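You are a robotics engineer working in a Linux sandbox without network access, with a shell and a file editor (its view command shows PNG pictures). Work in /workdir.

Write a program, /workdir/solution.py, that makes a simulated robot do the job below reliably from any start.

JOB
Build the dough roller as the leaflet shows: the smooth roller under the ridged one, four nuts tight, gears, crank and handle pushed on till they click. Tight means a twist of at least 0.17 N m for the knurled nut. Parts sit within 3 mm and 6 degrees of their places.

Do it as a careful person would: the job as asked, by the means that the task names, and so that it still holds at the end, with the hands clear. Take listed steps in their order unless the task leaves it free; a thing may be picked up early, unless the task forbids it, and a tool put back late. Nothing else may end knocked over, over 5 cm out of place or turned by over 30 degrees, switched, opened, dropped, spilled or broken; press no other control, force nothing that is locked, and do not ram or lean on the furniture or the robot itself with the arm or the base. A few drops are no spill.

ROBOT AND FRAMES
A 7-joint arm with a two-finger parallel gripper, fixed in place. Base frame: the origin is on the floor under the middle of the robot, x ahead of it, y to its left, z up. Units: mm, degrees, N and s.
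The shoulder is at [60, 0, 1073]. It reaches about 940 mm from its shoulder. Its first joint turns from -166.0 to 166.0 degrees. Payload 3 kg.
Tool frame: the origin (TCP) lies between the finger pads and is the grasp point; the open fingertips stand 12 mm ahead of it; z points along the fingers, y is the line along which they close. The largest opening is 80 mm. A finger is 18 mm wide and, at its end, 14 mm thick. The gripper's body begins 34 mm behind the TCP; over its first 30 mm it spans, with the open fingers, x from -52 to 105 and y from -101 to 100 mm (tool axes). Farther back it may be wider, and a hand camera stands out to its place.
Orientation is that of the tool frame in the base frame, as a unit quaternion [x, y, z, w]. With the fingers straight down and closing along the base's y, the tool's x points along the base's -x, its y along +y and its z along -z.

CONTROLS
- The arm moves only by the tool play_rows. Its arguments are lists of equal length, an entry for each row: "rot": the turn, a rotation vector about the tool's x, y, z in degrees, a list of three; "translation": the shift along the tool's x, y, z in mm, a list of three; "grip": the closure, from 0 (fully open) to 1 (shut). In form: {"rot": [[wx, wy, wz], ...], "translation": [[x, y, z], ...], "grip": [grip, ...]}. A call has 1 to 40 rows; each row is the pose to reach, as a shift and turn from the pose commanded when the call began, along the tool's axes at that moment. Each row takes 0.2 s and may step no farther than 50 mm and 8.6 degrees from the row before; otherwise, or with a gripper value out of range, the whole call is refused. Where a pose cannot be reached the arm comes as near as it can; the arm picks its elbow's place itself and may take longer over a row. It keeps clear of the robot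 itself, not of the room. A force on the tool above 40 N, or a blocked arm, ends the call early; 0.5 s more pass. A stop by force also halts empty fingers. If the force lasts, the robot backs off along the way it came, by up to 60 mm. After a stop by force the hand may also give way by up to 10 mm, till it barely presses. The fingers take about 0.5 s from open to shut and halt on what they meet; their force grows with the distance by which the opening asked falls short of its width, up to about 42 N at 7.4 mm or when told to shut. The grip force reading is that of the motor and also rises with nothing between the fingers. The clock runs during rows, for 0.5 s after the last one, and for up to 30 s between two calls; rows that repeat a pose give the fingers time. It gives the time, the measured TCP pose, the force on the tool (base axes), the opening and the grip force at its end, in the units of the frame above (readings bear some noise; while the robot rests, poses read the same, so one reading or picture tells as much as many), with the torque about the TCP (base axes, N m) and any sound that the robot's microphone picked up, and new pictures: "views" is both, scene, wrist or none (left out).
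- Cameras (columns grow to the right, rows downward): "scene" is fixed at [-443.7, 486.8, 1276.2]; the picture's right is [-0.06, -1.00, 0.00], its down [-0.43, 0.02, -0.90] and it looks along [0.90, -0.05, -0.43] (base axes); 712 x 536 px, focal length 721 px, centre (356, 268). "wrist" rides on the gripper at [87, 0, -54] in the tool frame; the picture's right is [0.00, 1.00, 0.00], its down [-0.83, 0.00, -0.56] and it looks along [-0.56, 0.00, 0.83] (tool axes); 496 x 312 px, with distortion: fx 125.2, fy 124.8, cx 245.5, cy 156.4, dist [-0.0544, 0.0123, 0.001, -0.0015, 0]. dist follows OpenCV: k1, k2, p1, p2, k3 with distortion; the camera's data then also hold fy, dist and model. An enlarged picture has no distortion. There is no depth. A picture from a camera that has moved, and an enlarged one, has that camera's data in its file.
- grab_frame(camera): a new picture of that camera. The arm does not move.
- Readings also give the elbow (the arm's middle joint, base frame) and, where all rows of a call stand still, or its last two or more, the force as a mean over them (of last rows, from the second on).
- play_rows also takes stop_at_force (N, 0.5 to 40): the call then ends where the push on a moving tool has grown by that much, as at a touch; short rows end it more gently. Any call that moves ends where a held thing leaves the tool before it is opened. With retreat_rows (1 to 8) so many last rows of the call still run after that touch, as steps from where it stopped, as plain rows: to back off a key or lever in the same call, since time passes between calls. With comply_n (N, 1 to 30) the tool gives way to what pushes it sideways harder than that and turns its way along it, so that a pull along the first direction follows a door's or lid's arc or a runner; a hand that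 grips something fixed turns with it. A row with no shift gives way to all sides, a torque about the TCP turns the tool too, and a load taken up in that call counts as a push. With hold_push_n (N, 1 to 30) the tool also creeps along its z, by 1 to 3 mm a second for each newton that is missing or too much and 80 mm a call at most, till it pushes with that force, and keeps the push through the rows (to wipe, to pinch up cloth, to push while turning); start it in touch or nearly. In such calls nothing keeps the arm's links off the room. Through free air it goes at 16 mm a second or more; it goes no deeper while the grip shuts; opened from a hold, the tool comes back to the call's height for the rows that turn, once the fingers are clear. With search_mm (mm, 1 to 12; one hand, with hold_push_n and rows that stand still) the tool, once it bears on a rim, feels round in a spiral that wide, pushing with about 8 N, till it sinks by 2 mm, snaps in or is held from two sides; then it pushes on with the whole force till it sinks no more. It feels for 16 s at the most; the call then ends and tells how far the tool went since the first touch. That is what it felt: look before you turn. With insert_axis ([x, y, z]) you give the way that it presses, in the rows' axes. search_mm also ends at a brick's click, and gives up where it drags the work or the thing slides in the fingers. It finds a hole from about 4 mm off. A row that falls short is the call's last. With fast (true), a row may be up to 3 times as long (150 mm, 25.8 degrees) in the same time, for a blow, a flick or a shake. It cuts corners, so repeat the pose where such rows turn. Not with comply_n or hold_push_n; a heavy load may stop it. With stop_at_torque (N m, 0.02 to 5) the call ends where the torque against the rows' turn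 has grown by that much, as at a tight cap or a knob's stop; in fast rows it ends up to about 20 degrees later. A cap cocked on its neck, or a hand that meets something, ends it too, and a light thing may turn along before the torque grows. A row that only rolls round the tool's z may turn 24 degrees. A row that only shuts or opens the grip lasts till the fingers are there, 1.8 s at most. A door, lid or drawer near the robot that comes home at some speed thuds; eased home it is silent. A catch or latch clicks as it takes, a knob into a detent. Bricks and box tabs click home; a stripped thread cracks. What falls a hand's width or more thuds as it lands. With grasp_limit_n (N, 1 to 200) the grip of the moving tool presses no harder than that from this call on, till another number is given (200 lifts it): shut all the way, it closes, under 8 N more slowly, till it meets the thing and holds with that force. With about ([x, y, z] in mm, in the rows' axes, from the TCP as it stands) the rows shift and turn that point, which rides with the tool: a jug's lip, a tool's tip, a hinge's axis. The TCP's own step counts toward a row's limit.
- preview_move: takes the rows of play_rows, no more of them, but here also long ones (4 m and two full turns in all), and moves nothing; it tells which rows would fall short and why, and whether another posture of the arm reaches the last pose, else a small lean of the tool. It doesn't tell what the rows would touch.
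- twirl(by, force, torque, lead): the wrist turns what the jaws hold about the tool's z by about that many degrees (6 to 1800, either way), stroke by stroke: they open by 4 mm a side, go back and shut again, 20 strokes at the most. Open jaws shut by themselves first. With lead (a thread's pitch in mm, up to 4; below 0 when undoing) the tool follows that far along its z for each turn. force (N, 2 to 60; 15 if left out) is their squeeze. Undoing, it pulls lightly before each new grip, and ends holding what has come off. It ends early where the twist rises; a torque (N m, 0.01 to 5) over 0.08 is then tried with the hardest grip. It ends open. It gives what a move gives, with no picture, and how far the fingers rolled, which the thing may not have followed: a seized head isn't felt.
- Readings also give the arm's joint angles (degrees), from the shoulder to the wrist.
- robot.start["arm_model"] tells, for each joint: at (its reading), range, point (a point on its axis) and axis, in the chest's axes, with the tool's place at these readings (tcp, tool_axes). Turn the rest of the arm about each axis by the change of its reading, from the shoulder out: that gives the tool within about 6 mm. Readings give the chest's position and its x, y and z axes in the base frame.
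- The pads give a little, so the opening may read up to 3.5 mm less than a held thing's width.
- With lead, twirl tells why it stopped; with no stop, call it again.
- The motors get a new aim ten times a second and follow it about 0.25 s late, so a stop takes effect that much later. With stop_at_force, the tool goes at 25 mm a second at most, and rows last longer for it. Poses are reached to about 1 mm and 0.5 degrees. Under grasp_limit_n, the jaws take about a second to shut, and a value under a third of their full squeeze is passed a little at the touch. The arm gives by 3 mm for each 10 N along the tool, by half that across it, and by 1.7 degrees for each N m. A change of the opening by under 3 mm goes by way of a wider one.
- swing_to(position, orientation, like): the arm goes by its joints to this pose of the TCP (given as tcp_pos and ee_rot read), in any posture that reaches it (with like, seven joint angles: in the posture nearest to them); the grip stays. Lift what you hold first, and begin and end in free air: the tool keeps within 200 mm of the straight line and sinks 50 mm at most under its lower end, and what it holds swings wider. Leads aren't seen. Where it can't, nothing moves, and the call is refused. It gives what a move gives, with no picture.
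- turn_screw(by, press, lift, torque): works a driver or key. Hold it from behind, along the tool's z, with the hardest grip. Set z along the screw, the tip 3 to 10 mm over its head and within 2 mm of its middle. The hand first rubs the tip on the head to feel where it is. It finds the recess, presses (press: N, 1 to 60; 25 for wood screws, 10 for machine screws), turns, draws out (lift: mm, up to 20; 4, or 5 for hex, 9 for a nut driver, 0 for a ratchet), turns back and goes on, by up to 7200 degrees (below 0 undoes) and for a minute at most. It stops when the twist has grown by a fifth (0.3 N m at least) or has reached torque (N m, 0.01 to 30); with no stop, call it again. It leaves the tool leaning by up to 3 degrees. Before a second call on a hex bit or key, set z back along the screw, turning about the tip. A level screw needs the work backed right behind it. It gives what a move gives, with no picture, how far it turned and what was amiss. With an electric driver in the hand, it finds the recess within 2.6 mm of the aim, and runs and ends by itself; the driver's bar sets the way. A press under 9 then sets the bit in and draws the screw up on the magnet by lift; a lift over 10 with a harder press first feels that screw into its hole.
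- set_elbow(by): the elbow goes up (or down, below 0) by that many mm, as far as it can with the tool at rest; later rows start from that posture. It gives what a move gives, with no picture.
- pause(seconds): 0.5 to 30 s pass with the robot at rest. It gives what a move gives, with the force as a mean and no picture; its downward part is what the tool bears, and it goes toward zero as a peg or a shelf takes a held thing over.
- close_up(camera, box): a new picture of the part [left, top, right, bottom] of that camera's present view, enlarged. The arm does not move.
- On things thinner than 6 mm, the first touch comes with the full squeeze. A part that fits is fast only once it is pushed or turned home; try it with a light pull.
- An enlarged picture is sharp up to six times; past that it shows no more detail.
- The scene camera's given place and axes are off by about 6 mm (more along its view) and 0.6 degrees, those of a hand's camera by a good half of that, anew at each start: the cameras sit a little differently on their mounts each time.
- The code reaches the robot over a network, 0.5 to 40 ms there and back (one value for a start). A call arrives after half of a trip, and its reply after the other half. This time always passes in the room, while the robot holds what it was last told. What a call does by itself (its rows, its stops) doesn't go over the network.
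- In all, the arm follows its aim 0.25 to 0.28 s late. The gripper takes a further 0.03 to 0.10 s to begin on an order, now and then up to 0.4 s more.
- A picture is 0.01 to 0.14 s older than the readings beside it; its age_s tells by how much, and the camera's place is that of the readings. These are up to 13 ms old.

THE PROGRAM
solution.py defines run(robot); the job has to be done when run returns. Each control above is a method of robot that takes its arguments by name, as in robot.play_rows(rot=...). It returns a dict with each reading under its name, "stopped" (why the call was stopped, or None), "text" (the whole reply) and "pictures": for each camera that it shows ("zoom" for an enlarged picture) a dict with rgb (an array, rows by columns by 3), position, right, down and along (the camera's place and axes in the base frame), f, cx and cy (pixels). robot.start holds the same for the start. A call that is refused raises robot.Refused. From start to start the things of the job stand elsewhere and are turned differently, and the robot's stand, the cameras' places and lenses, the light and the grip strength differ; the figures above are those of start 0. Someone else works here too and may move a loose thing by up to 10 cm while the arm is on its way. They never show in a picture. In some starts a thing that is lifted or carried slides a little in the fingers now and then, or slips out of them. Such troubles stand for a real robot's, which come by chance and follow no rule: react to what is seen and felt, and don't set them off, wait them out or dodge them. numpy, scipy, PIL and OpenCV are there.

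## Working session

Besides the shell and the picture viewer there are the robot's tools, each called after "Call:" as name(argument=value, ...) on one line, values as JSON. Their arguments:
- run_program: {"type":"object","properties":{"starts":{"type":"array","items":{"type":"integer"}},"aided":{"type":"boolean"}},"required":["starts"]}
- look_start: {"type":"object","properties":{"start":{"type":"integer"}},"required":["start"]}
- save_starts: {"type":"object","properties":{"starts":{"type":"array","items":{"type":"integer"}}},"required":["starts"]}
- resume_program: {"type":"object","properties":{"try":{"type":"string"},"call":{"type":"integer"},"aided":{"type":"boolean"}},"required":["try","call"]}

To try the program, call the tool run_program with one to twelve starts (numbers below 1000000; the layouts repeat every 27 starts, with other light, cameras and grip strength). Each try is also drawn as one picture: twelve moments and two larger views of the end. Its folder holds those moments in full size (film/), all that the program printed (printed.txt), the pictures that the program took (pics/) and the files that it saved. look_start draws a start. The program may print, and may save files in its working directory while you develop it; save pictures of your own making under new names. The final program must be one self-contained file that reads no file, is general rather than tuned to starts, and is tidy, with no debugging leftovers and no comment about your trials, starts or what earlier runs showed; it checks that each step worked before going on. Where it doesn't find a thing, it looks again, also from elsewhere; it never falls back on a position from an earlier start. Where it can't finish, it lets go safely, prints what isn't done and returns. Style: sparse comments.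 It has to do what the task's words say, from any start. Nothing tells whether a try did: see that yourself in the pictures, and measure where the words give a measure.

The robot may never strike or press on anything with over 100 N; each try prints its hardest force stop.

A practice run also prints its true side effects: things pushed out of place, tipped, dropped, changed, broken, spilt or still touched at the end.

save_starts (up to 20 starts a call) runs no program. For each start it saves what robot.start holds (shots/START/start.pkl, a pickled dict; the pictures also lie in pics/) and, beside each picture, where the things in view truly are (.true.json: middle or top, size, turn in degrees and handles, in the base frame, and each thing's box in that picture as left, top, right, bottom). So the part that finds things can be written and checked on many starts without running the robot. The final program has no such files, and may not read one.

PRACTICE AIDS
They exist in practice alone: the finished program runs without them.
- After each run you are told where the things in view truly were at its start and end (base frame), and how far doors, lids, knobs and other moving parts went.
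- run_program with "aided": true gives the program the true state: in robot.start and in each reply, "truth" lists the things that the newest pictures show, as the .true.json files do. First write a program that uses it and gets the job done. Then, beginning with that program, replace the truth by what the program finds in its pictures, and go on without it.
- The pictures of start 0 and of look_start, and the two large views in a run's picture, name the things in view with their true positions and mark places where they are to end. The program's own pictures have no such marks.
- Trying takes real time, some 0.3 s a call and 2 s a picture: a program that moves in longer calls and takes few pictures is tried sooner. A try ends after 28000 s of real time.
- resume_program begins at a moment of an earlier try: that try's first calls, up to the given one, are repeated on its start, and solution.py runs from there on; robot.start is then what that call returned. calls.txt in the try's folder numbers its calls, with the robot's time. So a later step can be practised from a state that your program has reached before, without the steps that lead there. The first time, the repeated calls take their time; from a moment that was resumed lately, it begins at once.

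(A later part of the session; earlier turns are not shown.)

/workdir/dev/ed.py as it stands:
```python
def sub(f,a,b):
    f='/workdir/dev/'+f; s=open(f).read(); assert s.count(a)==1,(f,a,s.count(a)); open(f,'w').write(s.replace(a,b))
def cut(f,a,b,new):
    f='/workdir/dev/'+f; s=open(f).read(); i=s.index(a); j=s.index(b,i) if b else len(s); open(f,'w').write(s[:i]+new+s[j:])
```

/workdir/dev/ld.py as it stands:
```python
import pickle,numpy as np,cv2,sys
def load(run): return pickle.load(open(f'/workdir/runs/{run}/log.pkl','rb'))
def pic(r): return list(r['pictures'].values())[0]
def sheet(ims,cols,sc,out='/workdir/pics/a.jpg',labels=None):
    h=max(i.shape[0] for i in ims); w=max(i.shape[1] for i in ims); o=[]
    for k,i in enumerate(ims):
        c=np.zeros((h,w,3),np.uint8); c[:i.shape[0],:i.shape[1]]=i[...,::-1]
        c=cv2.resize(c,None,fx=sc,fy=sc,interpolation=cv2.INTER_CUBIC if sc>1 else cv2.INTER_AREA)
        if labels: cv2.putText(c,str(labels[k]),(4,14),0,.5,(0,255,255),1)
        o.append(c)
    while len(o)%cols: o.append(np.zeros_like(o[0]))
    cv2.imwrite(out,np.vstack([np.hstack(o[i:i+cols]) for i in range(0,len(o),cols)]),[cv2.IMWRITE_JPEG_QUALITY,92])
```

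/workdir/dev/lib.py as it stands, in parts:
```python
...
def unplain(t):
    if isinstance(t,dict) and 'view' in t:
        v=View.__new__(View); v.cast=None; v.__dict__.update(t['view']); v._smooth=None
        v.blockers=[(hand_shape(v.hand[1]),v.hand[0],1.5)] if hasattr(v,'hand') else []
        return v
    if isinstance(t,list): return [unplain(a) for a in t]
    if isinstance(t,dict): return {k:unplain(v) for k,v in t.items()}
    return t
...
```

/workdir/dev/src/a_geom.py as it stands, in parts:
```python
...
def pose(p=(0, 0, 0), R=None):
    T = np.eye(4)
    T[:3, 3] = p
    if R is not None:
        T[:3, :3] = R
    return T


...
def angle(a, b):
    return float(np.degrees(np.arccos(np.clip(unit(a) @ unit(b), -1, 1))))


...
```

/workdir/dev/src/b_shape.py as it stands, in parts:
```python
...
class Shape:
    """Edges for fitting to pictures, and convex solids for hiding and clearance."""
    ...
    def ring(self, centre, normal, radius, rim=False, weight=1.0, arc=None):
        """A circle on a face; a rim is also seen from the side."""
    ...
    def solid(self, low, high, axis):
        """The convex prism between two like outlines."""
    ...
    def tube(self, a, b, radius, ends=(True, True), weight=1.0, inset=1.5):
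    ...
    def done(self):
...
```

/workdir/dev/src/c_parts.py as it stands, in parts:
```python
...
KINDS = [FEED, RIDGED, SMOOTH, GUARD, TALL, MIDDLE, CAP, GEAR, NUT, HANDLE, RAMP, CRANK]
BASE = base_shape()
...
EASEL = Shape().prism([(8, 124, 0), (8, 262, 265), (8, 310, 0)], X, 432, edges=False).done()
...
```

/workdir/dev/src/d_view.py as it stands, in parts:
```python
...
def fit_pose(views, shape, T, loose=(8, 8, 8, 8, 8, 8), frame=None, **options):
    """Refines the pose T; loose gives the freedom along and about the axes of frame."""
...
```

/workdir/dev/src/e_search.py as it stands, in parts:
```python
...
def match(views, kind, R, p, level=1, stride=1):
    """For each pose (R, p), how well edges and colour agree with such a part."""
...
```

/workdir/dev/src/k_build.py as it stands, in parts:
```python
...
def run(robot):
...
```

```bash
cd /workdir/dev; cat > vv.py <<'EOF'
import sys
from lib import *
SH={'BASE':BASE,'EASEL':EASEL,**{k.name:k.shape for k in KINDS},**{k.name+'/c':k.cradle for k in KINDS}}
def vload(run,n):
    d=unplain(pickle.load(open(f'/workdir/runs/{run}/v{n:04d}.pkl','rb')))
    d['view'].blockers+=[(SH[a],P,g) for a,P,g in d['blockers']]
    return d['view'],d['T']
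if __name__=='__main__':
    ims=[];labs=[];run=None;raw=False
    for a in sys.argv[3:]:
        if 'start' in a: run=a; continue
        raw=a.endswith('r'); n=int(a.rstrip('r'))
        ims.append(cv2.resize(np.ascontiguousarray(vload(run,n)[0].rgb),None,fx=2,fy=2,interpolation=cv2.INTER_CUBIC) if raw else cv2.imread(f'/workdir/runs/{run}/v{n:04d}.jpg')[...,::-1]); labs.append(run[-2:]+':'+a)
    sheet(ims,int(sys.argv[1]),float(sys.argv[2]),labels=labs)
EOF
python vv.py 2 0.7 014_start0 302 302r 313 313r 275 272; grep -h -A12 '"knurled nut"' /workdir/shots/7/pics/000_scene.true.json | tr -d ' \n' | cut -c1-400
```

```text
{"time_s":0.0,"things":[{"name":"feedblock","centre":[264.0,733.0,790.0],"size":[110.0,44.0,76.0],"yaw":158.0,"tilt":0,"foot_top_z":[752.0,828.0],"box":[213,188,271,236]},{"name":"outletramp","centre":[404.0,599.0,777.0],"size":[110.0,44.0,50.0],"yaw":-166.0,"tilt":0,"foot_top_z":[752.0,802.0],"box":[273,233,330,261]},{"name":"tallblock","centre":[182.0,623.0,779.0],"size":[16.0,74.0,55.0],"yaw":-Traceback (most recent call last):
  File "/workdir/dev/vv.py", line 13, in <module>
    ims.append(cv2.resize(np.ascontiguousarray(vload(run,n)[0].rgb),None,fx=2,fy=2,interpolation=cv2.INTER_CUBIC) if raw else cv2.imread(f'/workdir/runs/{run}/v{n:04d}.jpg')[...,::-1]); labs.append(run[-2:]+':'+a)
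                                               ~~~~~^^^^^^^
  File "/workdir/dev/vv.py", line 6, in vload
    d['view'].blockers+=[(SH[a],P,g) for a,P,g in d['blockers']]
    ~^^^^^^^^
TypeError: 'View' object is not subscriptable
```

View /workdir/pics/a.jpg

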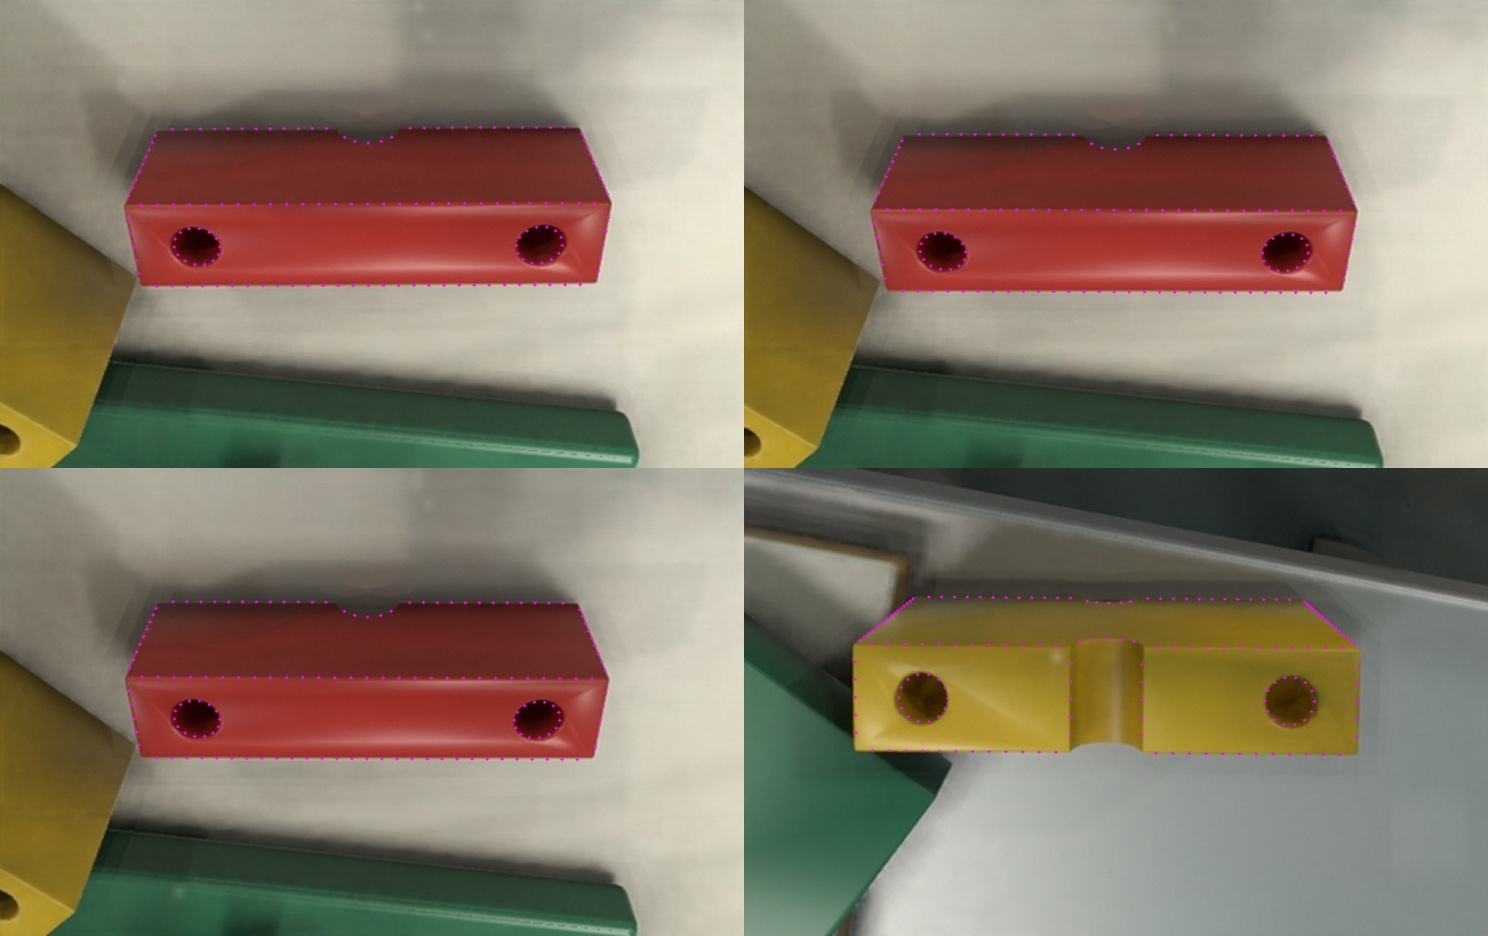

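```bash
cd /workdir/dev; python - <<'EOF'
from ed import *
sub('vv.py',"""    d=unplain(pickle.load(open(f'/workdir/runs/{run}/v{n:04d}.pkl','rb')))
""","""    d=pickle.load(open(f'/workdir/runs/{run}/v{n:04d}.pkl','rb')); d['view']=unplain(d['view'])
""")
EOF
python vv.py 3 0.5 014_start0 302 302r 313r 313 275 275r && python - <<'EOF'
import json
for t in json.load(open('/workdir/shots/7/pics/000_scene.true.json'))['things']:
    if t['name'] in('knurled nut','gear','roller crank','crank handle','guard plate'): print(t)
EOF
```

```text
{'name': 'guard plate', 'centre': [281.0, 549.0, 772.0], 'size': [172.0, 74.0, 26.0], 'yaw': -45.0, 'tilt': 0, 'foot_top_z': [759.0, 785.0], 'box': [193, 241, 279, 281]}
{'name': 'gear', 'centre': [658.0, 126.0, 772.0], 'size': [41.0, 41.0, 12.0], 'yaw': -135.0, 'tilt': 90, 'foot_top_z': [750.0, 795.0], 'box': [449, 370, 478, 405]}
{'name': 'gear', 'centre': [711.0, 179.0, 772.0], 'size': [41.0, 41.0, 12.0], 'yaw': -135.0, 'tilt': 90, 'foot_top_z': [750.0, 795.0], 'box': [484, 350, 511, 383]}
{'name': 'roller crank', 'centre': [748.0, 101.0, 771.0], 'size': [64.0, 22.0, 45.0], 'yaw': -135.0, 'tilt': 90, 'foot_top_z': [760.0, 782.0], 'box': [514, 380, 549, 419]}
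{'name': 'crank handle', 'centre': [698.0, 34.0, 767.0], 'size': [19.0, 19.0, 45.0], 'yaw': -135.0, 'tilt': 90, 'foot_top_z': [757.0, 777.0], 'box': [485, 421, 525, 451]}
{'name': 'knurled nut', 'centre': [647.0, 313.0, 759.0], 'size': [24.0, 24.0, 14.0], 'yaw': 120.0, 'tilt': 0, 'foot_top_z': [752.0, 766.0], 'box': [434, 319, 450, 334]}
```

View /workdir/pics/a.jpg

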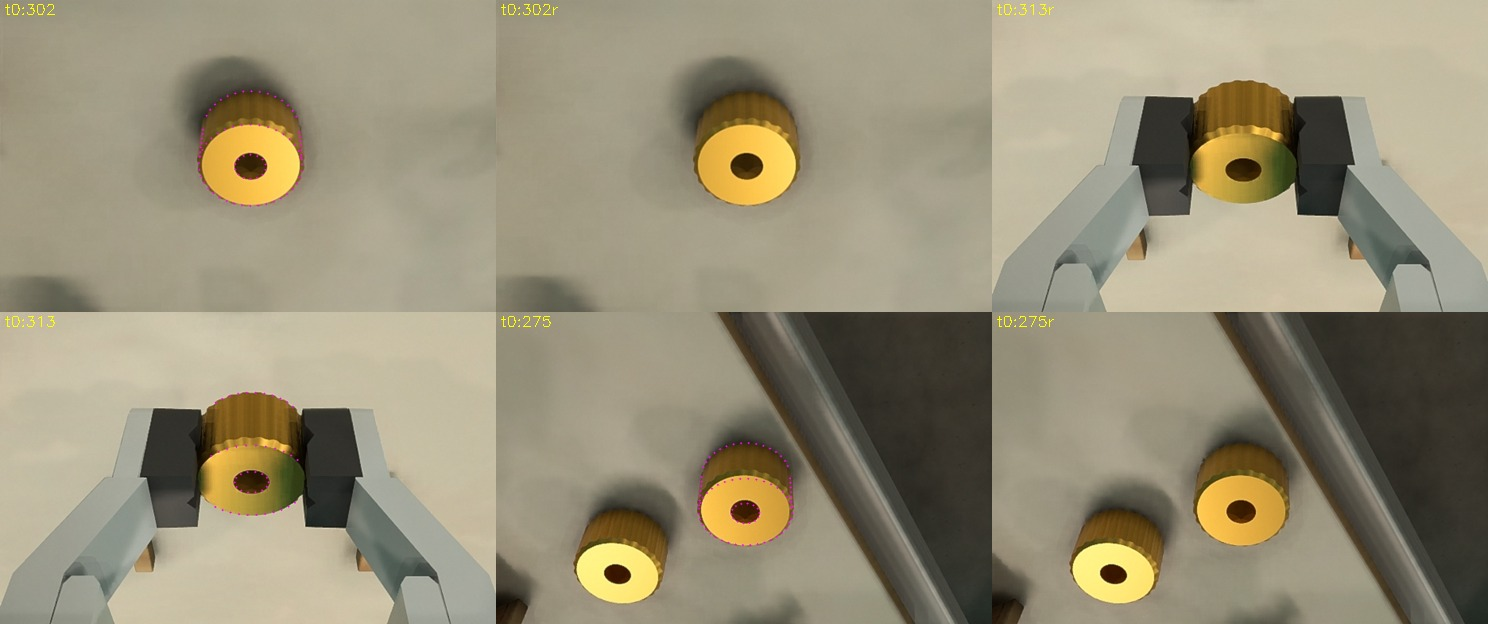

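```bash
cd /workdir/dev; cat > t8.py <<'EOF'
from vv import *
import re
V=[]
for s in (0,3,7,8):
    for l in open(f'/workdir/runs/014_start{s}/log.txt'):
        m=re.match(r'\[(\d+) .*look knurled nut (\S+)',l)
        if m and float(m[2])>.75: V.append(vload(f'014_start{s}',int(m[1])))
V=V[::len(V)//16]; print(len(V))
def shape(rt,rs,c,rh):
    s=Shape(2).tube((0,0,c-7),(0,0,7-c),rs,ends=(False,False))
    for k in(1,-1): s.ring((0,0,7*k),k*Z,rt,rim=True).ring((0,0,7*k),k*Z,rh,weight=1.5)
    s.solid(*[np.array([(10.8*np.cos(a),10.8*np.sin(a),z) for a in np.arange(12)*np.pi/6]) for z in(-7,7)],Z)
    return s.done()
for P in [(12,12,0,3.6),(11.5,11.8,.5,3.6),(11.2,11.8,.8,3.6),(11,11.8,1,3.6),(11.2,11.6,.8,3.5),(11.4,11.7,.8,3.7),(11.4,11.7,.8,3.5)]:
    sh=shape(*P); out=[]
    for v,T in V:
        v.blockers=v.blockers[:1]
        d=T[:3,3]-v.eye; p=v.eye+d*(7-v.eye[2])/d[2]
        l=fit_pose([v],sh,pose(p),(3,3,.05,.05,.05,5),reaches=(2,1.5,1,.7,.5))
        f=fit_pose([v],sh,l.T,(5,5,4,4,4,5),reaches=(2,1.5,1,.7,.5))
        out.append([l.share,l.spread,f.share,f.spread,f.T[2,3]-7,angle(f.T[:3,2],Z)])
    print(P,np.median(out,0))
EOF
python t8.py
```

```text
18
(12, 12, 0, 3.6) [ 0.66  0.68  0.81  0.8  -2.88  2.85]
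(11.5, 11.8, 0.5, 3.6) [0.83 0.73 0.91 0.66 0.2  1.78]
(11.2, 11.8, 0.8, 3.6) [0.83 0.69 0.95 0.54 1.86 1.55]
(11, 11.8, 1, 3.6) [0.73 0.68 0.95 0.48 2.43 1.2 ]
(11.2, 11.6, 0.8, 3.5) [0.77 0.77 0.92 0.67 2.27 1.53]
(11.4, 11.7, 0.8, 3.7) [0.8  0.77 0.89 0.65 0.28 1.96]
(11.4, 11.7, 0.8, 3.5) [0.8  0.77 0.9  0.74 0.98 1.95]
```

```bash
cd /workdir/dev; W=200 ./L 014_start7 | awk '/STEP feed/{f=1} /STEP tall/{f=0} f' | grep -v '\] go' | head -24;  W=200 ./L 014_start7 | awk '/STEP ridged/{f=1} /STEP cap/{f=0} f' | grep -v '\] go' | head -44
```

```text
[69 136 344] STEP feed block
[69 136 345] plan feed block True 44.00 [-15. 0. 16.] c0.3 tilt1 lean(-0.0 +0.0) spin-157 z53 op59 sh0 | c0.4 tilt0 lean(+0.0 +0.0) spin180 z70 op50 sh0 |
[71 143 349] elbow (1.63 0.31) [54.6 48.4 29.2 67.5 -22.7 68.6 -74.8] [73.25 44.9 0.04 68.09 0.19 65.95 -84.83]
[73 145 352] look feed block 0.94 0.77 moved [-0.35 -0.42 0.11] [-0.72 -0.79 0.44]
[73 145 352] twin feed block 8.53 1.00
[73 145 352] plan feed block True 44.00 [-15. 0. 28.] c0.2 tilt0 lean(+0.0 +0.0) spin-157 z65 op59 sh0 | c0.4 tilt0 lean(+0.0 +0.0) spin180 z82 op50 sh0 |
[75 149 355] at grasp [0.35 0.7 -0.27] [0.08 0.22 -0.13] None
[76 150 358] gripped 43.70 44.00 [0.13 -0.54 0.15]
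[78 152 362] hold feed block 0.96 [-0.07 0.25 -0.48 -0.39 0.31 -0.1] [0.19 0.16 0.21 0.29 0.24 0.19]
[78 152 362] fit c0.4 tilt1 lean(-0.0 +0.0) spin180 z81 op50 sh0 |
[79 154 365] TROUBLE the feed block slipped out
[82 158 371] found feed block 1.49 [-426.55 100.23 37.63] [-0. 0. 1.]
[82 158 371] twin feed block 10.37 1.00
[82 158 371] plan feed block True 44.00 [-15. 0. 16.] c0.4 tilt0 lean(-0.0 +0.0) spin-160 z54 op59 sh0 | c0.5 tilt0 lean(+0.0 +0.0) spin180 z70 op50 sh0 |
[84 163 377] look feed block 0.95 0.84 moved [-1.07 -0.21 -0.09] [-0.01 -0.06 0.68]
[84 163 377] twin feed block 7.78 1.00
[84 163 377] plan feed block True 44.00 [-15. 0. 28.] c0.2 tilt0 lean(+0.0 +0.0) spin-159 z66 op59 sh0 | c0.5 tilt0 lean(+0.0 +0.0) spin180 z82 op50 sh0 |
[86 168 380] at grasp [-0.01 0.93 -0.52] [-0.54 0.13 0.03] None
[87 169 383] gripped 43.90 44.00 [0.31 -0.4 0.14]
[89 171 387] hold feed block 0.96 [-0.11 0.02 0.35 0.28 0.35 -0.04] [0.19 0.17 0.22 0.31 0.24 0.2]
[89 171 387] fit c0.3 tilt0 lean(-0.0 -0.0) spin180 z82 op50 sh0 |
[92 178 400] hold feed block 0.98 [0.54 -0.03 -0.16 -0.12 0.06 0.17] [0.19 0.15 0.2 0.28 0.23 0.17]
[93 178 401] base now 0.72 150 [0.1 -0.25 0.12 0.34] [0.18 0.27 0.3 0.14]
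[94 180 403] before 18.00 [-0.17 0.14 18.44] 0.45 None
[205 400 790] STEP ridged roller
[205 400 791] plan ridged roller True 39.00 [0. 0. 0.] c0.1 tilt0 lean(+0.0 +0.0) spin-180 z22 op54 sh0 | c0.1 tilt0 lean(+0.0 +0.0) spin-180 z113 op45 sh0 |
[208 405 795] look ridged roller 0.91 0.91 moved [0.39 1. 0.06] [-0. 0.07 -0.08]
[208 405 795] twin ridged roller 2.28 1.00
[208 405 795] plan ridged roller True 39.00 [0. 0. 0.] c0.0 tilt0 lean(-0.0 -0.0) spin-180 z22 op54 sh0 | c0.1 tilt0 lean(+0.0 +0.0) spin-180 z113 op45 sh0 |
[210 410 798] at grasp [-0.21 0.82 -0.16] [-0.02 0.16 -0.29] None
[211 411 803] gripped 38.80 39.00 [-0.06 -0.57 0.25]
[213 413 809] hold ridged roller 0.87 [-1. 0.04 -0.86 -0. 0.15 0.02] [0.12 0.13 0.29 1. 0.3 0.13]
[213 413 809] fit c0.0 tilt0 lean(-0.0 +0.0) spin-180 z112 op45 sh0 |
[216 419 817] hold ridged roller 0.85 [0.17 0.13 -0.2 -0. -0.02 -0.05] [0.12 0.15 0.32 1. 0.32 0.14]
[217 419 836] base now 0.74 83 [11.39 -1.21 0.06 0.55] [0.18 0.3 0.35 0.26]
[217 419 836] fit c0.0 tilt0 lean(-0.0 +0.0) spin-179 z112 op45 sh0 |
[219 435 851] hold ridged roller 0.85 [-0.19 0.04 -0.27 0. 0.02 0.03] [0.11 0.15 0.32 1. 0.3 0.13]
[220 435 869] base now 0.52 176 [-4.41 1.1 -0.39 0.23] [0.08 0.21 0.23 0.19]
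[220 435 869] fit c0.0 tilt0 lean(-0.0 +0.0) spin-179 z112 op45 sh0 |
[222 450 881] hold ridged roller 0.86 [0.28 0.04 0.17 -0. 0.08 -0.13] [0.11 0.15 0.32 1. 0.3 0.13]
[223 450 898] base now 0.71 109 [10.42 -1.57 0.42 -0.36] [0.15 0.2 0.25 0.3]
[223 450 898] fit c0.0 tilt0 lean(-0.0 +0.0) spin-179 z112 op45 sh0 |
[225 466 912] hold ridged roller 0.88 [-0.3 -0.17 -0.34 0. -0.2 0.04] [0.11 0.14 0.29 1. 0.29 0.13]
[226 466 946] base now 0.44 203 [-1.41 0.37 0.14 -0.09] [0.17 0.22 0.27 0.2]
[227 484 960] before 20 [-0.43 0.79 19.81] 0.13 None
[228 485 964] before 13 [-0.14 0.08 18.41] 0.57 TOUCH
[229 486 966] at [-0.43 1.35 16.11] 0.70 [0.21 0.77 -4.7] TOUCH
[230 487 970] at [-1.21 1.84 12.81] 1.38 [0.14 0.42 -2.9] TOUCH
[231 488 974] remedy 1 [-1.21 1.98 12.71] [-0.14 -0.85 -2.5]
[232 497 1005] at [7.27 0.28 11.1] 2.74 [0.2 -1.18 3.63] the tool went since the first touch: [4.7, -7.3, -1.8]
[236 504 1018] hold ridged roller 0.88 [0.25 0.3 0.46 -0.01 10.05 -0.09] [0.1 0.21 0.28 2.99 0.29 0.32]
[237 508 1023] set down ridged roller [1.25 0.3 0.99] [0.07 -0.64 -2.4] c0.0 tilt0 lean(+0.0 +0.0) spin-180 z20 op45 sh0 |
[239 511 1026] TROUBLE the ridged roller did not go into its place
[239 511 1045] plan ridged roller True 39.00 [0. 0. 3.] c0.0 tilt0 lean(+0.0 +0.0) spin-180 z25 op54 sh0 | c0.0 tilt0 lean(+0.0 +0.0) spin-180 z116 op45 sh0 |
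[241 521 1051] look ridged roller 0.90 0.91 moved [1.58 0.45 -0.05] [-0. -0.01 0.]
[241 521 1051] twin ridged roller 4.15 1.00
[241 521 1051] plan ridged roller True 39.00 [0. 0. 0.] c0.0 tilt0 lean(+0.0 +0.0) spin-180 z22 op54 sh0 | c0.0 tilt0 lean(+0.0 +0.0) spin-180 z113 op45 sh0 |
[243 526 1054] at grasp [0.19 0.37 0.44] [-0.16 -0.11 -0.27] None
[244 527 1058] gripped 38.70 39.00 [-0.04 -0.64 0.52]
[246 529 1063] hold ridged roller 0.87 [-0.57 0.28 -1.11 0. -0.35 -0.08] [0.13 0.14 0.31 1. 0.34 0.13]
[246 529 1063] fit c0.0 tilt0 lean(+0.0 +0.0) spin-179 z112 op45 sh0 |
[249 535 1070] hold ridged roller 0.86 [-0.24 -0.09 -0.18 0. 0.1 -0.01] [0.11 0.15 0.33 1. 0.31 0.14]
[250 535 1085] base now 0.49 206 [-1.47 0.54 0.02 0.17] [0.1 0.18 0.2 0.15]
[251 548 1096] before 20 [0.55 0.58 19.71] 0.29 None
[252 549 1099] before 13 [-0.37 0.22 17.31] 0.68 TOUCH
[253 550 1101] at [-0.3 0.72 16.51] 0.85 [-0.57 -0. -2.7] TOUCH
[254 551 1105] at [-0.52 1.06 12.61] 1.49 [0.21 -0.5 -2.9] TOUCH
[255 552 1109] remedy 1 [-0.73 0.99 12.61] [-0.21 -0.22 -2.2]
```

```bash
cd /workdir/dev; python vv.py 2 0.75 014_start7 217 250 250r 249; grep -h 'base now' /workdir/runs/014_start7/log.txt | sed -E 's/  +/ /g; s/\[ /[/g' | cut -c1-70 | paste - - | head -20
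```

```text
[61 126 323] base now 0.97 65 [0.24 0.35 0.12 -0.12] [0.16 0.27 0.31 0	[93 178 401] base now 0.72 150 [0.1 -0.25 0.12 0.34] [0.18 0.27 0.3 0.
[112 211 449] base now 0.78 143 [0.23 -1.38 0.1 -0.07] [0.17 0.23 0.35	[134 257 512] base now 0.87 314 [1.46 0.09 -0.16 0.29] [0.23 0.11 0.32
[158 302 592] base now 0.69 281 [0.73 -0.23 -0.43 0.09] [0.05 0.17 0.2	[178 335 628] base now 0.77 381 [-0.02 -0.2 0.02 -0.08] [0.14 0.13 0.3
[198 388 770] base now 0.73 205 [-0.88 -0.5 -0. 0.06] [0.23 0.16 0.39 	[217 419 836] base now 0.74 83 [11.39 -1.21 0.06 0.55] [0.18 0.3 0.35 
[220 435 869] base now 0.52 176 [-4.41 1.1 -0.39 0.23] [0.08 0.21 0.23	[223 450 898] base now 0.71 109 [10.42 -1.57 0.42 -0.36] [0.15 0.2 0.2
[226 466 946] base now 0.44 203 [-1.41 0.37 0.14 -0.09] [0.17 0.22 0.2	[250 535 1085] base now 0.49 206 [-1.47 0.54 0.02 0.17] [0.1 0.18 0.2 
[264 595 1271] base now 0.38 209 [0. -0.14 -0.14 -0.23] [0.11 0.19 0.2	[268 612 1309] base now 0.63 199 [-15. 0.64 -0.75 0.26] [0.09 0.19 0.1
[271 628 1335] base now 0.56 177 [-0.08 0.36 -0.35 0.06] [0.06 0.14 0.	[290 670 1388] base now 0.75 382 [-0.47 1.23 -0.03 -1.21] [0.29 0.17 0
[311 713 1454] base now 0.69 424 [-0.87 1.19 -0.03 0.66] [0.21 0.12 0.	[326 740 1539] base now 0.68 411 [-1.02 1.28 -0.03 0.69] [0.21 0.12 0.
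[350 786 1672] base now 0.74 21 [0.13 2.43 0. -0.17] [7.99 0.69 0.4 0.	[802 1902 3139] base now 0.67 405 [1.48 -1.44 0.05 0.13] [0.13 0.13 0.
[811 1919 3213] base now 0.72 392 [0.13 -1.15 0.08 -0.37] [0.13 0.13 0	[820 1935 3275] base now 0.75 394 [0.07 -1.08 0.1 -0.04] [0.13 0.15 0.
[829 1950 3331] base now 0.72 392 [-0.09 -1.53 -0.05 -0.09] [0.15 0.16	[857 2010 3459] base now 0.83 196 [-1.28 0.6 0.08 0.01] [0.4 0.25 0.31
[883 2061 3580] base now 0.60 172 [-5.45 -1.49 -0.35 1.15] [0.25 0.24 	[886 2075 3612] base now 0.58 290 [0.62 -0.05 -0.37 0.22] [0.16 0.18 0
[910 2134 3724] base now 0.74 85 [-0.26 -0.33 0.12 0.02] [0.84 0.28 0.	
```

View /workdir/pics/a.jpg

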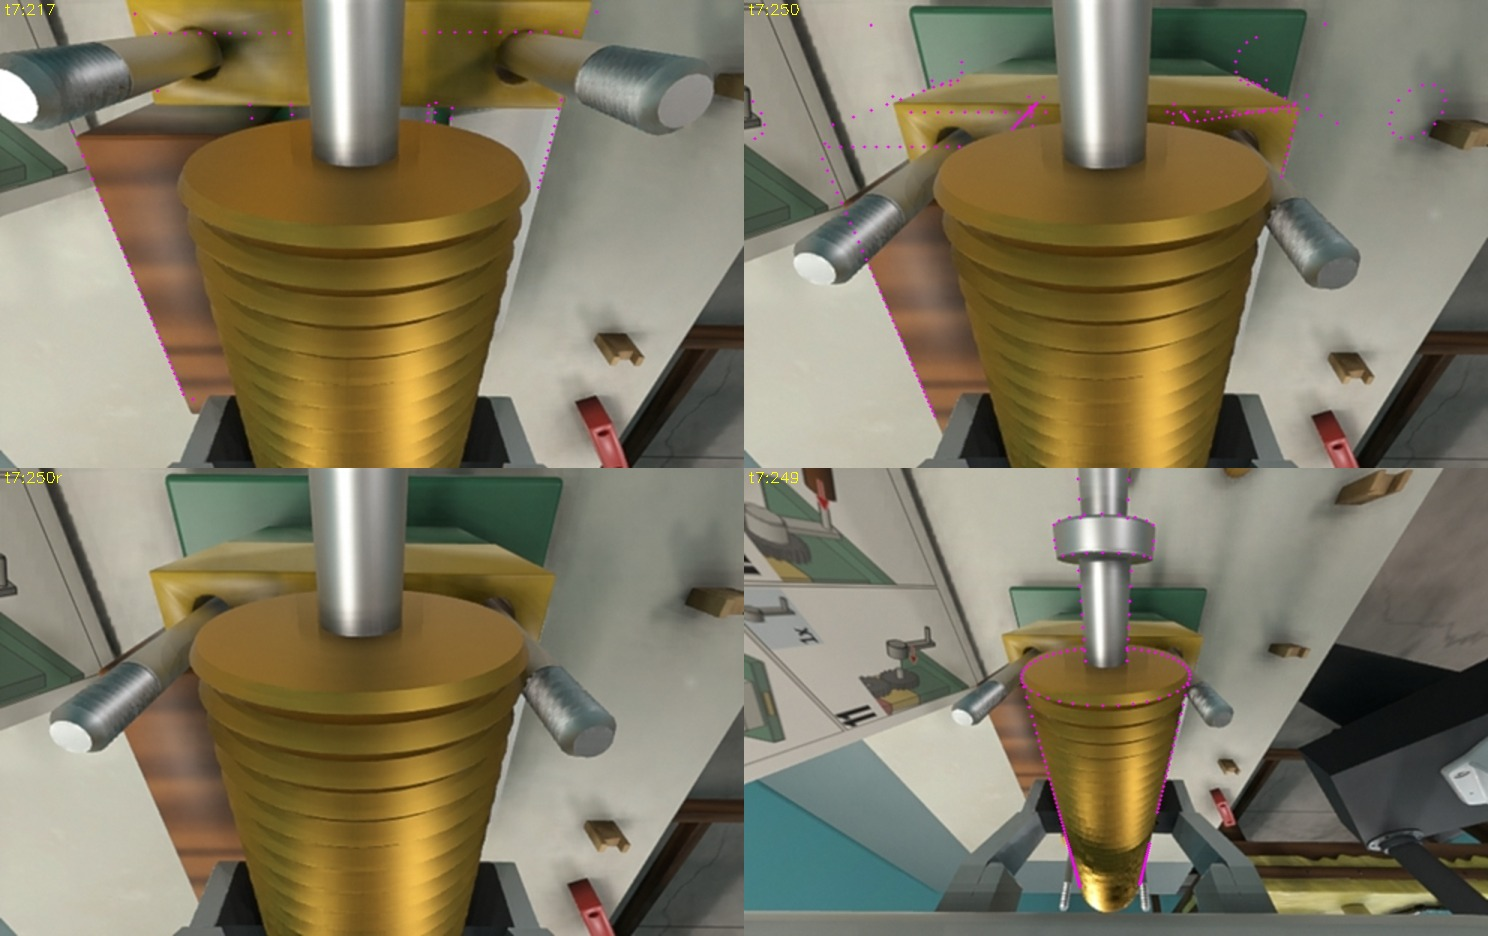

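```bash
cd /workdir/dev; W=230 ./L 014_start1 | awk '/STEP guard/{f=1} /STEP knurl/{f=0} f' | grep -v -E '\] (go|plan|twin|at grasp)' | head -14 | cut -c1-120; echo; W=250 ./L 014_start7 | awk '/STEP gear/{f=1} f' | grep -v -E '\] (go|twin|at grasp|before|fit|elbow)' | cut -c1-210 | head -70
```

```text
[204 388 794] STEP guard plate
[207 394 801] look guard plate 0.94 0.91 moved [0.81 -0.14 0.08] [0.02 -0.03 0.04]
[210 400 809] gripped 13.90 12.00 [0.07 0.07 -0.18]
[212 402 814] hold guard plate 0.93 [-0.12 0.08 0.96 0.5 -0.05 0.21] [0.49 0.2 0.48 0.37 0.63 0.41]
[212 402 814] fit c1.3 tilt45 lean(-0.7 +0.0) spin0 z161 op20 sh0 |
[215 408 824] hold guard plate 0.97 [-0.2 0.2 0. 0.48 0.24 0.15] [0.51 0.18 0.6 0.31 0.65 0.41]
[216 408 825] base now 1.00 4 [-0.11 -5.52 0. -0.58] [8. 2.39 0.4 2.79]
[216 408 825] fit c1.4 tilt45 lean(-0.7 +0.0) spin-1 z161 op20 sh0 |
[218 410 829] hold guard plate 0.95 [-0.09 0.32 0.46 -0. 0.08 0.16] [0.5 0.18 0.65 0.3 0.64 0.41]
[219 410 831] base now 0.90 13 [-0.14 -4.61 0. -0.74] [8. 1.01 0.4 1.64]
[219 410 831] fit c1.5 tilt45 lean(-0.7 +0.0) spin-1 z162 op20 sh0 |
[221 413 835] hold guard plate 0.97 [-0.33 -0.21 -0.21 0.01 -0.28 -0.05] [0.52 0.18 0.63 0.3 0.66 0.4]
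[222 413 839] base now 0.00 0 [0. 0. 0. 0.] [1. 1. 0.4 0.4]
[223 417 843] before 28.00 [-1.2 0.57 27.96] 0.61 None

[790 1868 3091] STEP gear
[790 1868 3097] plan gear True 41.00 [10. 0. 6.] c1.0 tilt37 lean(+0.6 -0.0) spin179 z27 op56 sh0 | c1.3 tilt38 lean(-0.6 -0.0) spin0 z77 op47 sh0 |
[793 1882 3109] look gear 0.74 0.84 moved [0.74 0.81 6.13] [-0.01 -0.81 0.4]
[793 1882 3110] plan gear True 41.00 [10. 0. 6.] c0.8 tilt38 lean(+0.6 -0.0) spin180 z33 op56 sh0 | c1.3 tilt38 lean(-0.6 -0.0) spin0 z77 op47 sh0 |
[796 1890 3118] gripped 38.60 41.00 [-1.09 -1.81 2.22]
[798 1892 3122] hold gear 0.74 [-1.8 -0.12 1.47 0.18 -2.62 -0.22] [0.9 0.26 0.77 0.84 0.61 0.75]
[801 1902 3137] hold gear 0.80 [-0.58 -0.72 0.49 0.14 0.27 -0.16] [0.66 0.23 0.55 0.82 0.51 0.74]
[802 1902 3139] base now 0.67 405 [1.48 -1.44 0.05 0.13] [0.13 0.13 0.21 0.15]
[805 1908 3149] at [25.87 1.3 -0.42] 0.17 [0.85 1.27 -1.] TOUCH
[806 1909 3156] remedy 1 [25.52 0.52 0.19] [1.84 0.71 -0.5]
[807 1915 3197] at [-4.03 -0.75 4.62] 1.26 [5.32 0.11 -0.07] the tool went since the first touch: [-21.6, 20.1, 4.1] | heard: snap | stopped in row 3: it sank and bears again, or is held from two sides; the com
[810 1919 3211] hold gear 0.80 [-0.57 0.17 0.24 0.08 0.05 -0.09] [0.75 0.22 0.64 0.83 0.54 0.75]
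[811 1919 3213] base now 0.72 392 [0.13 -1.15 0.08 -0.37] [0.13 0.13 0.21 0.15]
[814 1924 3224] at [25.54 0.07 0.] 0.13 [1.06 0.92 -0.5] TOUCH
[815 1925 3230] remedy 1 [25.54 0.22 0.6] [2.48 0.5 1.4]
[816 1930 3261] at [-4.01 0.21 3.84] 1.39 [5.24 0.52 0.44] the tool went since the first touch: [-20.4, 21.1, 3.3] | heard: snap | stopped in row 3: it sank and bears again, or is held from two sides; the comma
[819 1935 3274] hold gear 0.81 [-0.12 -0.1 0.28 0.11 0.16 -0.13] [0.74 0.22 0.63 0.82 0.55 0.74]
[820 1935 3275] base now 0.75 394 [0.07 -1.08 0.1 -0.04] [0.13 0.15 0.21 0.15]
[823 1940 3285] at [25.47 -0.75 0.16] 0.21 [1.7 -0.57 -1.] TOUCH
[824 1941 3291] remedy 1 [25.05 -0.32 0.86] [1.34 -0.35 0.3]
[825 1946 3317] at [-3.87 0.31 3.6] 1.13 [4.69 0.14 1.13] the tool went since the first touch: [-19.3, 20.8, 2.0] | heard: snap | stopped in row 3: it sank and bears again, or is held from two sides; the comman
[828 1950 3329] hold gear 0.80 [-0.1 -0.17 0.02 -0.05 0.02 0.06] [0.69 0.21 0.58 0.83 0.53 0.74]
[829 1950 3331] base now 0.72 392 [-0.09 -1.53 -0.05 -0.09] [0.15 0.16 0.24 0.16]
[832 1956 3339] at [25.7 -0.89 0.43] 0.35 [1.63 -0.5 -0.4] TOUCH
[833 1957 3345] at [23.3 -0.18 2.84] 0.84 [-2.26 -0.42 5.] TOUCH
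[834 1959 3357] at [1.31 -0.4 2.96] 0.94 [0.59 -0.17 5.84] 
[835 1961 3369] push 10 [-3.64 -0.83 3.47] [10.7 1.87 5.92] 38.60 heard: snap | TOUCH
[836 1962 3379] push 16 [-3.78 -1.11 3.67] [10.8 1.95 -2.05] 38.60 
[837 1964 3387] push 24 [-4. -1.04 3.87] [20.83 0.52 -3.76] 38.60 
[838 1966 3393] push 32 [-4.63 -0.97 4.27] [31.55 1.28 -4.72] 38.60 
[839 1967 3401] pull [-4.49 -0.97 3.87] [3.11 0.85 -1.61] 38.60 TOUCH
[840 1968 3404] released 44.70 [0.37 0.28 -0.2] 
[844 1979 3416] placed gear 0.54 [-1.8 -0.27 1.98 0. -1.1 0.32] [94.17 -1. 72.98] [-0.01 1. -0.]
[844 1979 3416] STEP gear
[844 1979 3424] plan gear True 41.00 [7. 0. 6.] c0.0 tilt8 lean(-0.1 +0.0) spin180 z26 op56 sh0 | c0.1 tilt8 lean(-0.1 -0.0) spin-180 z119 op47 sh0 |
[847 1991 3433] look gear 0.71 0.91 moved [3.57 0.86 4.24] [0. 0.49 0.14]
[847 1991 3436] plan gear True 41.00 [7. 0. 0.] c0.1 tilt8 lean(-0.1 +0.0) spin180 z24 op56 sh0 | c0.1 tilt8 lean(-0.1 -0.0) spin-180 z113 op47 sh0 |
[850 2002 3442] gripped 39.30 41.00 [0.06 -0.01 -0.]
[852 2004 3446] hold gear 0.82 [0.69 0.47 0.68 0.01 -0.38 0.08] [0.57 0.15 0.3 1. 1.33 0.91]
[856 2010 3457] hold gear 0.82 [0.3 -0.34 0.05 0. -0.05 0.] [0.66 0.18 0.32 1. 1.44 0.94]
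[857 2010 3459] base now 0.83 196 [-1.28 0.6 0.08 0.01] [0.4 0.25 0.31 0.29]
[860 2015 3472] at [2.15 -0.19 1.65] 0.22 [2.05 0.07 0.2] heard: snap | TOUCH
[861 2016 3479] push 10 [2.08 -0.12 1.65] [1.13 0.85 -0.8] 39.30 TOUCH
[862 2018 3489] push 16 [2.08 -0.41 1.65] [1.06 -0.21 -0.6] 39.30 TOUCH
[863 2021 3500] push 24 [1.73 -0.48 1.75] [24.43 1.38 -2.81] 39.30 
[864 2023 3510] push 32 [-3.58 -1.96 2.46] [37.15 1.51 -3.42] 39.10 
[865 2024 3519] pull [-3.15 -1.26 2.06] [3.89 0.78 0.39] 39.10 TOUCH
[866 2026 3523] released 45.10 [0.05 -0.3 -0.04] 
[869 2030 3528] placed gear 0.61 [-2.48 -0.71 2.43 0. -1.04 -0.55] [93.49 -1.44 115.43] [0.01 1. 0.]
[869 2030 3528] STEP roller crank
[869 2030 3533] plan roller crank True 64.00 [21. -21. 4.] c2.6 tilt15 lean(-0.3 -0.0) spin0 z23 op79 sh0 | c2.1 tilt47 lean(-0.3 +0.7) spin6 z59 op70 sh0 |
[872 2044 3544] look roller crank 0.70 0.91 moved [-0.05 0.75 -2.2] [-0.97 0.43 0.17]
[872 2044 3544] plan roller crank True 64.30 [21. -20.5 8.] c2.0 tilt17 lean(-0.3 -0.1) spin-0 z25 op79 sh0 | c2.0 tilt42 lean(-0.3 +0.6) spin6 z62 op70 sh0 |
[877 2053 3552] gripped 63.20 64.30 [0.25 -0.07 -0.06]
[879 2055 3557] hold roller crank 0.71 [0.98 -0.1 -1.69 -0.61 1.15 1.58] [0.35 0.17 0.3 0.39 0.74 0.36]
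[882 2061 3567] hold roller crank 0.71 [-0.01 -0.47 -0.39 0.4 -0.04 0.39] [0.35 0.19 0.3 0.38 0.77 0.36]
[883 2061 3580] base now 0.60 172 [-5.45 -1.49 -0.35 1.15] [0.25 0.24 0.24 0.56]
[885 2075 3595] hold roller crank 0.72 [0.08 -0.15 -0.23 1.08 -0.53 -0.9] [0.34 0.18 0.31 0.47 0.62 0.39]
[886 2075 3612] base now 0.58 290 [0.62 -0.05 -0.37 0.22] [0.16 0.18 0.24 0.22]
[889 2096 3637] at [0.3 0.44 -0.4] 0.39 [2.38 -1.24 1.82] heard: snap
[890 2098 3645] push 10 [-0.83 0.02 -0.5] [1.34 -0.07 -0.8] 63.20 TOUCH
[891 2100 3654] push 16 [-0.9 -0.9 -0.7] [14.72 1.6 -0.03] 63.20 
[892 2102 3662] push 24 [-4.58 -1.33 -0.3] [25.93 4.2 -1.46] 63.20 
[893 2103 3672] push 32 [-9.88 -1.4 -0.19] [26.31 5.03 -1.8] 63.40 
[894 2104 3678] pull [-9.53 -0.62 -0.29] [3.82 0.99 -0.81] 63.40 TOUCH
[895 2106 3686] released 69.20 [3.22 -0.07 -0.7] 
[898 2114 3697] placed roller crank 0.90 [-0.5 2.19 -0.49 1.86 0.56 0.67] [96.64 -0.07 70.13] [-0.02 0.68 0.73]
[898 2114 3697] STEP crank handle
[898 2114 3698] plan crank handle True 19.00 [0. 0. 6.] c0.8 tilt0 lean(-0.0 -0.0) spin-180 z21 op34 sh0 | c0.4 tilt17 lean(-0.0 +0.3) spin-178 z42 op25 sh0 |
[901 2121 3703] look crank handle 0.89 0.91 moved [0.97 0.94 -0.04] [0. -0.01 -0.02]
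```

```bash
cd /workdir/dev; python vv.py 3 0.5 014_start7 793 847 847r 801 856 856r 844 869 898; grep -h -o 'heard: [a-z ,]*' /workdir/runs/014*/texts.txt | sort | uniq -c;  W=250 ./L 014_start8 | awk '/STEP roller cr/{f=1} f' | grep -v -E '\] (go|twin|at grasp|before|elbow)' | cut -c1-170 | tail -32
```

```text
      7 heard: pop
     24 heard: snap
      1 heard: thud
[517 1108 1937] plan crank handle True 19.00 [0. 0. 6.] c0.3 tilt0 lean(-0.0 +0.0) spin180 z21 op34 sh0 | c1.3 tilt32 lean(-0.0 +0.5) spin3 z41 op25 sh0 |
[519 1114 1943] look crank handle 0.80 0.91 moved [1.94 0.07 0.04] [0. -0.01 0.02]
[519 1114 1943] plan crank handle True 19.00 [0. 0. 6.] c0.0 tilt0 lean(+0.0 -0.0) spin180 z21 op34 sh0 | c1.3 tilt32 lean(-0.0 +0.5) spin3 z41 op25 sh0 |
[522 1122 1949] gripped 17.70 19.00 [-0.07 -0.27 0.12]
[524 1124 1953] hold crank handle 0.76 [-1. 0.18 0.18 0. 0.63 0.19] [0.66 0.27 0.92 1. 1.48 0.8]
[524 1124 1953] fit c1.8 tilt32 lean(-0.0 +0.5) spin2 z41 op24 sh0 |
[527 1133 1969] hold crank handle 0.68 [0.67 -0.67 -0.13 -0.01 0.41 -0.32] [0.64 0.27 0.91 1. 1.72 0.82]
[528 1133 1987] base now 0.68 211 [-1.6 -1.59 -0.17 -3.28] [0.14 0.27 0.21 0.27]
[528 1133 1987] fit c2.1 tilt32 lean(+0.0 +0.5) spin-1 z41 op24 sh0 |
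[531 1153 2003] hold crank handle 0.73 [0.1 -0.22 -0.24 -0. 0.19 -0.01] [0.64 0.28 0.9 1. 1.58 0.81]
[532 1153 2017] base now 0.61 233 [0.05 -0.01 -0.1 -0.14] [0.12 0.22 0.2 0.23]
[535 1170 2037] at [30.67 -0.97 0.45] 0.25 [1.5 0.8 -0.3] TOUCH
[536 1171 2042] remedy 1 [30.47 -1.57 0.35] [3.2 1.2 0.09]
[537 1188 2143] at [29.87 -4.17 -0.65] 1.51 [7.92 0.13 -0.03] the tool went since the first touch: [-2.4, 0.4, -1.2]
[538 1189 2148] fit c2.0 tilt32 lean(+0.0 +0.5) spin-1 z41 op24 sh0 |
[541 1191 2152] hold crank handle 0.72 [-0.27 0.25 -0.15 0.01 0.35 0.26] [0.63 0.27 0.88 1. 1.62 0.8]
[542 1191 2163] base now 0.52 221 [-0.56 0.92 -0.04 -0.28] [0.15 0.29 0.27 0.27]
[545 1206 2180] at [31.3 -1.09 0.04] 0.46 [3.1 0.5 -0.41] TOUCH
[546 1206 2187] remedy 1 [30.9 -1.79 0.64] [2.4 -0.4 -0.]
[547 1218 2244] at [-13.7 -4.11 -1.59] 2.42 [6.3 0.16 -0.06] the tool went since the first touch: [-1.8, 44.4, -2.3] | stopped in row 3: it sank and bears again, or is he
[548 1221 2251] fit c2.1 tilt32 lean(+0.0 +0.5) spin-1 z41 op24 sh0 |
[551 1223 2255] hold crank handle 0.73 [0.23 -0.03 0.47 0. -0.32 0.09] [0.64 0.27 0.89 1. 1.69 0.8]
[552 1223 2267] base now 0.43 227 [-0.13 -0.32 -0.2 -0.06] [0.14 0.25 0.19 0.25]
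[555 1240 2281] at [8.8 0.17 0.12] 0.40 [0.11 -0.17 0.04] 
[556 1241 2284] at [-3. 0.07 0.14] 0.53 [0.1 -0.09 -0.16] 
[557 1243 2286] push 10 [-10. 0.77 0.55] [-0.01 0.08 -0.27] 17.60 
[558 1244 2287] push 16 [-10. 0.67 0.55] [0.26 0.19 -0.35] 17.60 
[559 1245 2288] push 24 [-10. 0.67 0.55] [0.05 0.1 -0.1] 17.60 
[560 1246 2289] push 32 [-10. 0.67 0.55] [0.2 0.06 -0.07] 17.60 
[561 1249 2291] pull [-5.1 0.27 0.44] [0.01 0.2 -0.09] 17.60 
[563 1252 2297] released 23.60 [-0.02 -0.2 -0.23] 
[566 1261 2304] placed crank handle 0.44 [0.9 5.28 0.1 0. 0.21 -0.65] [135.89 -27.82 36.1] [0.02 1. -0.]
```

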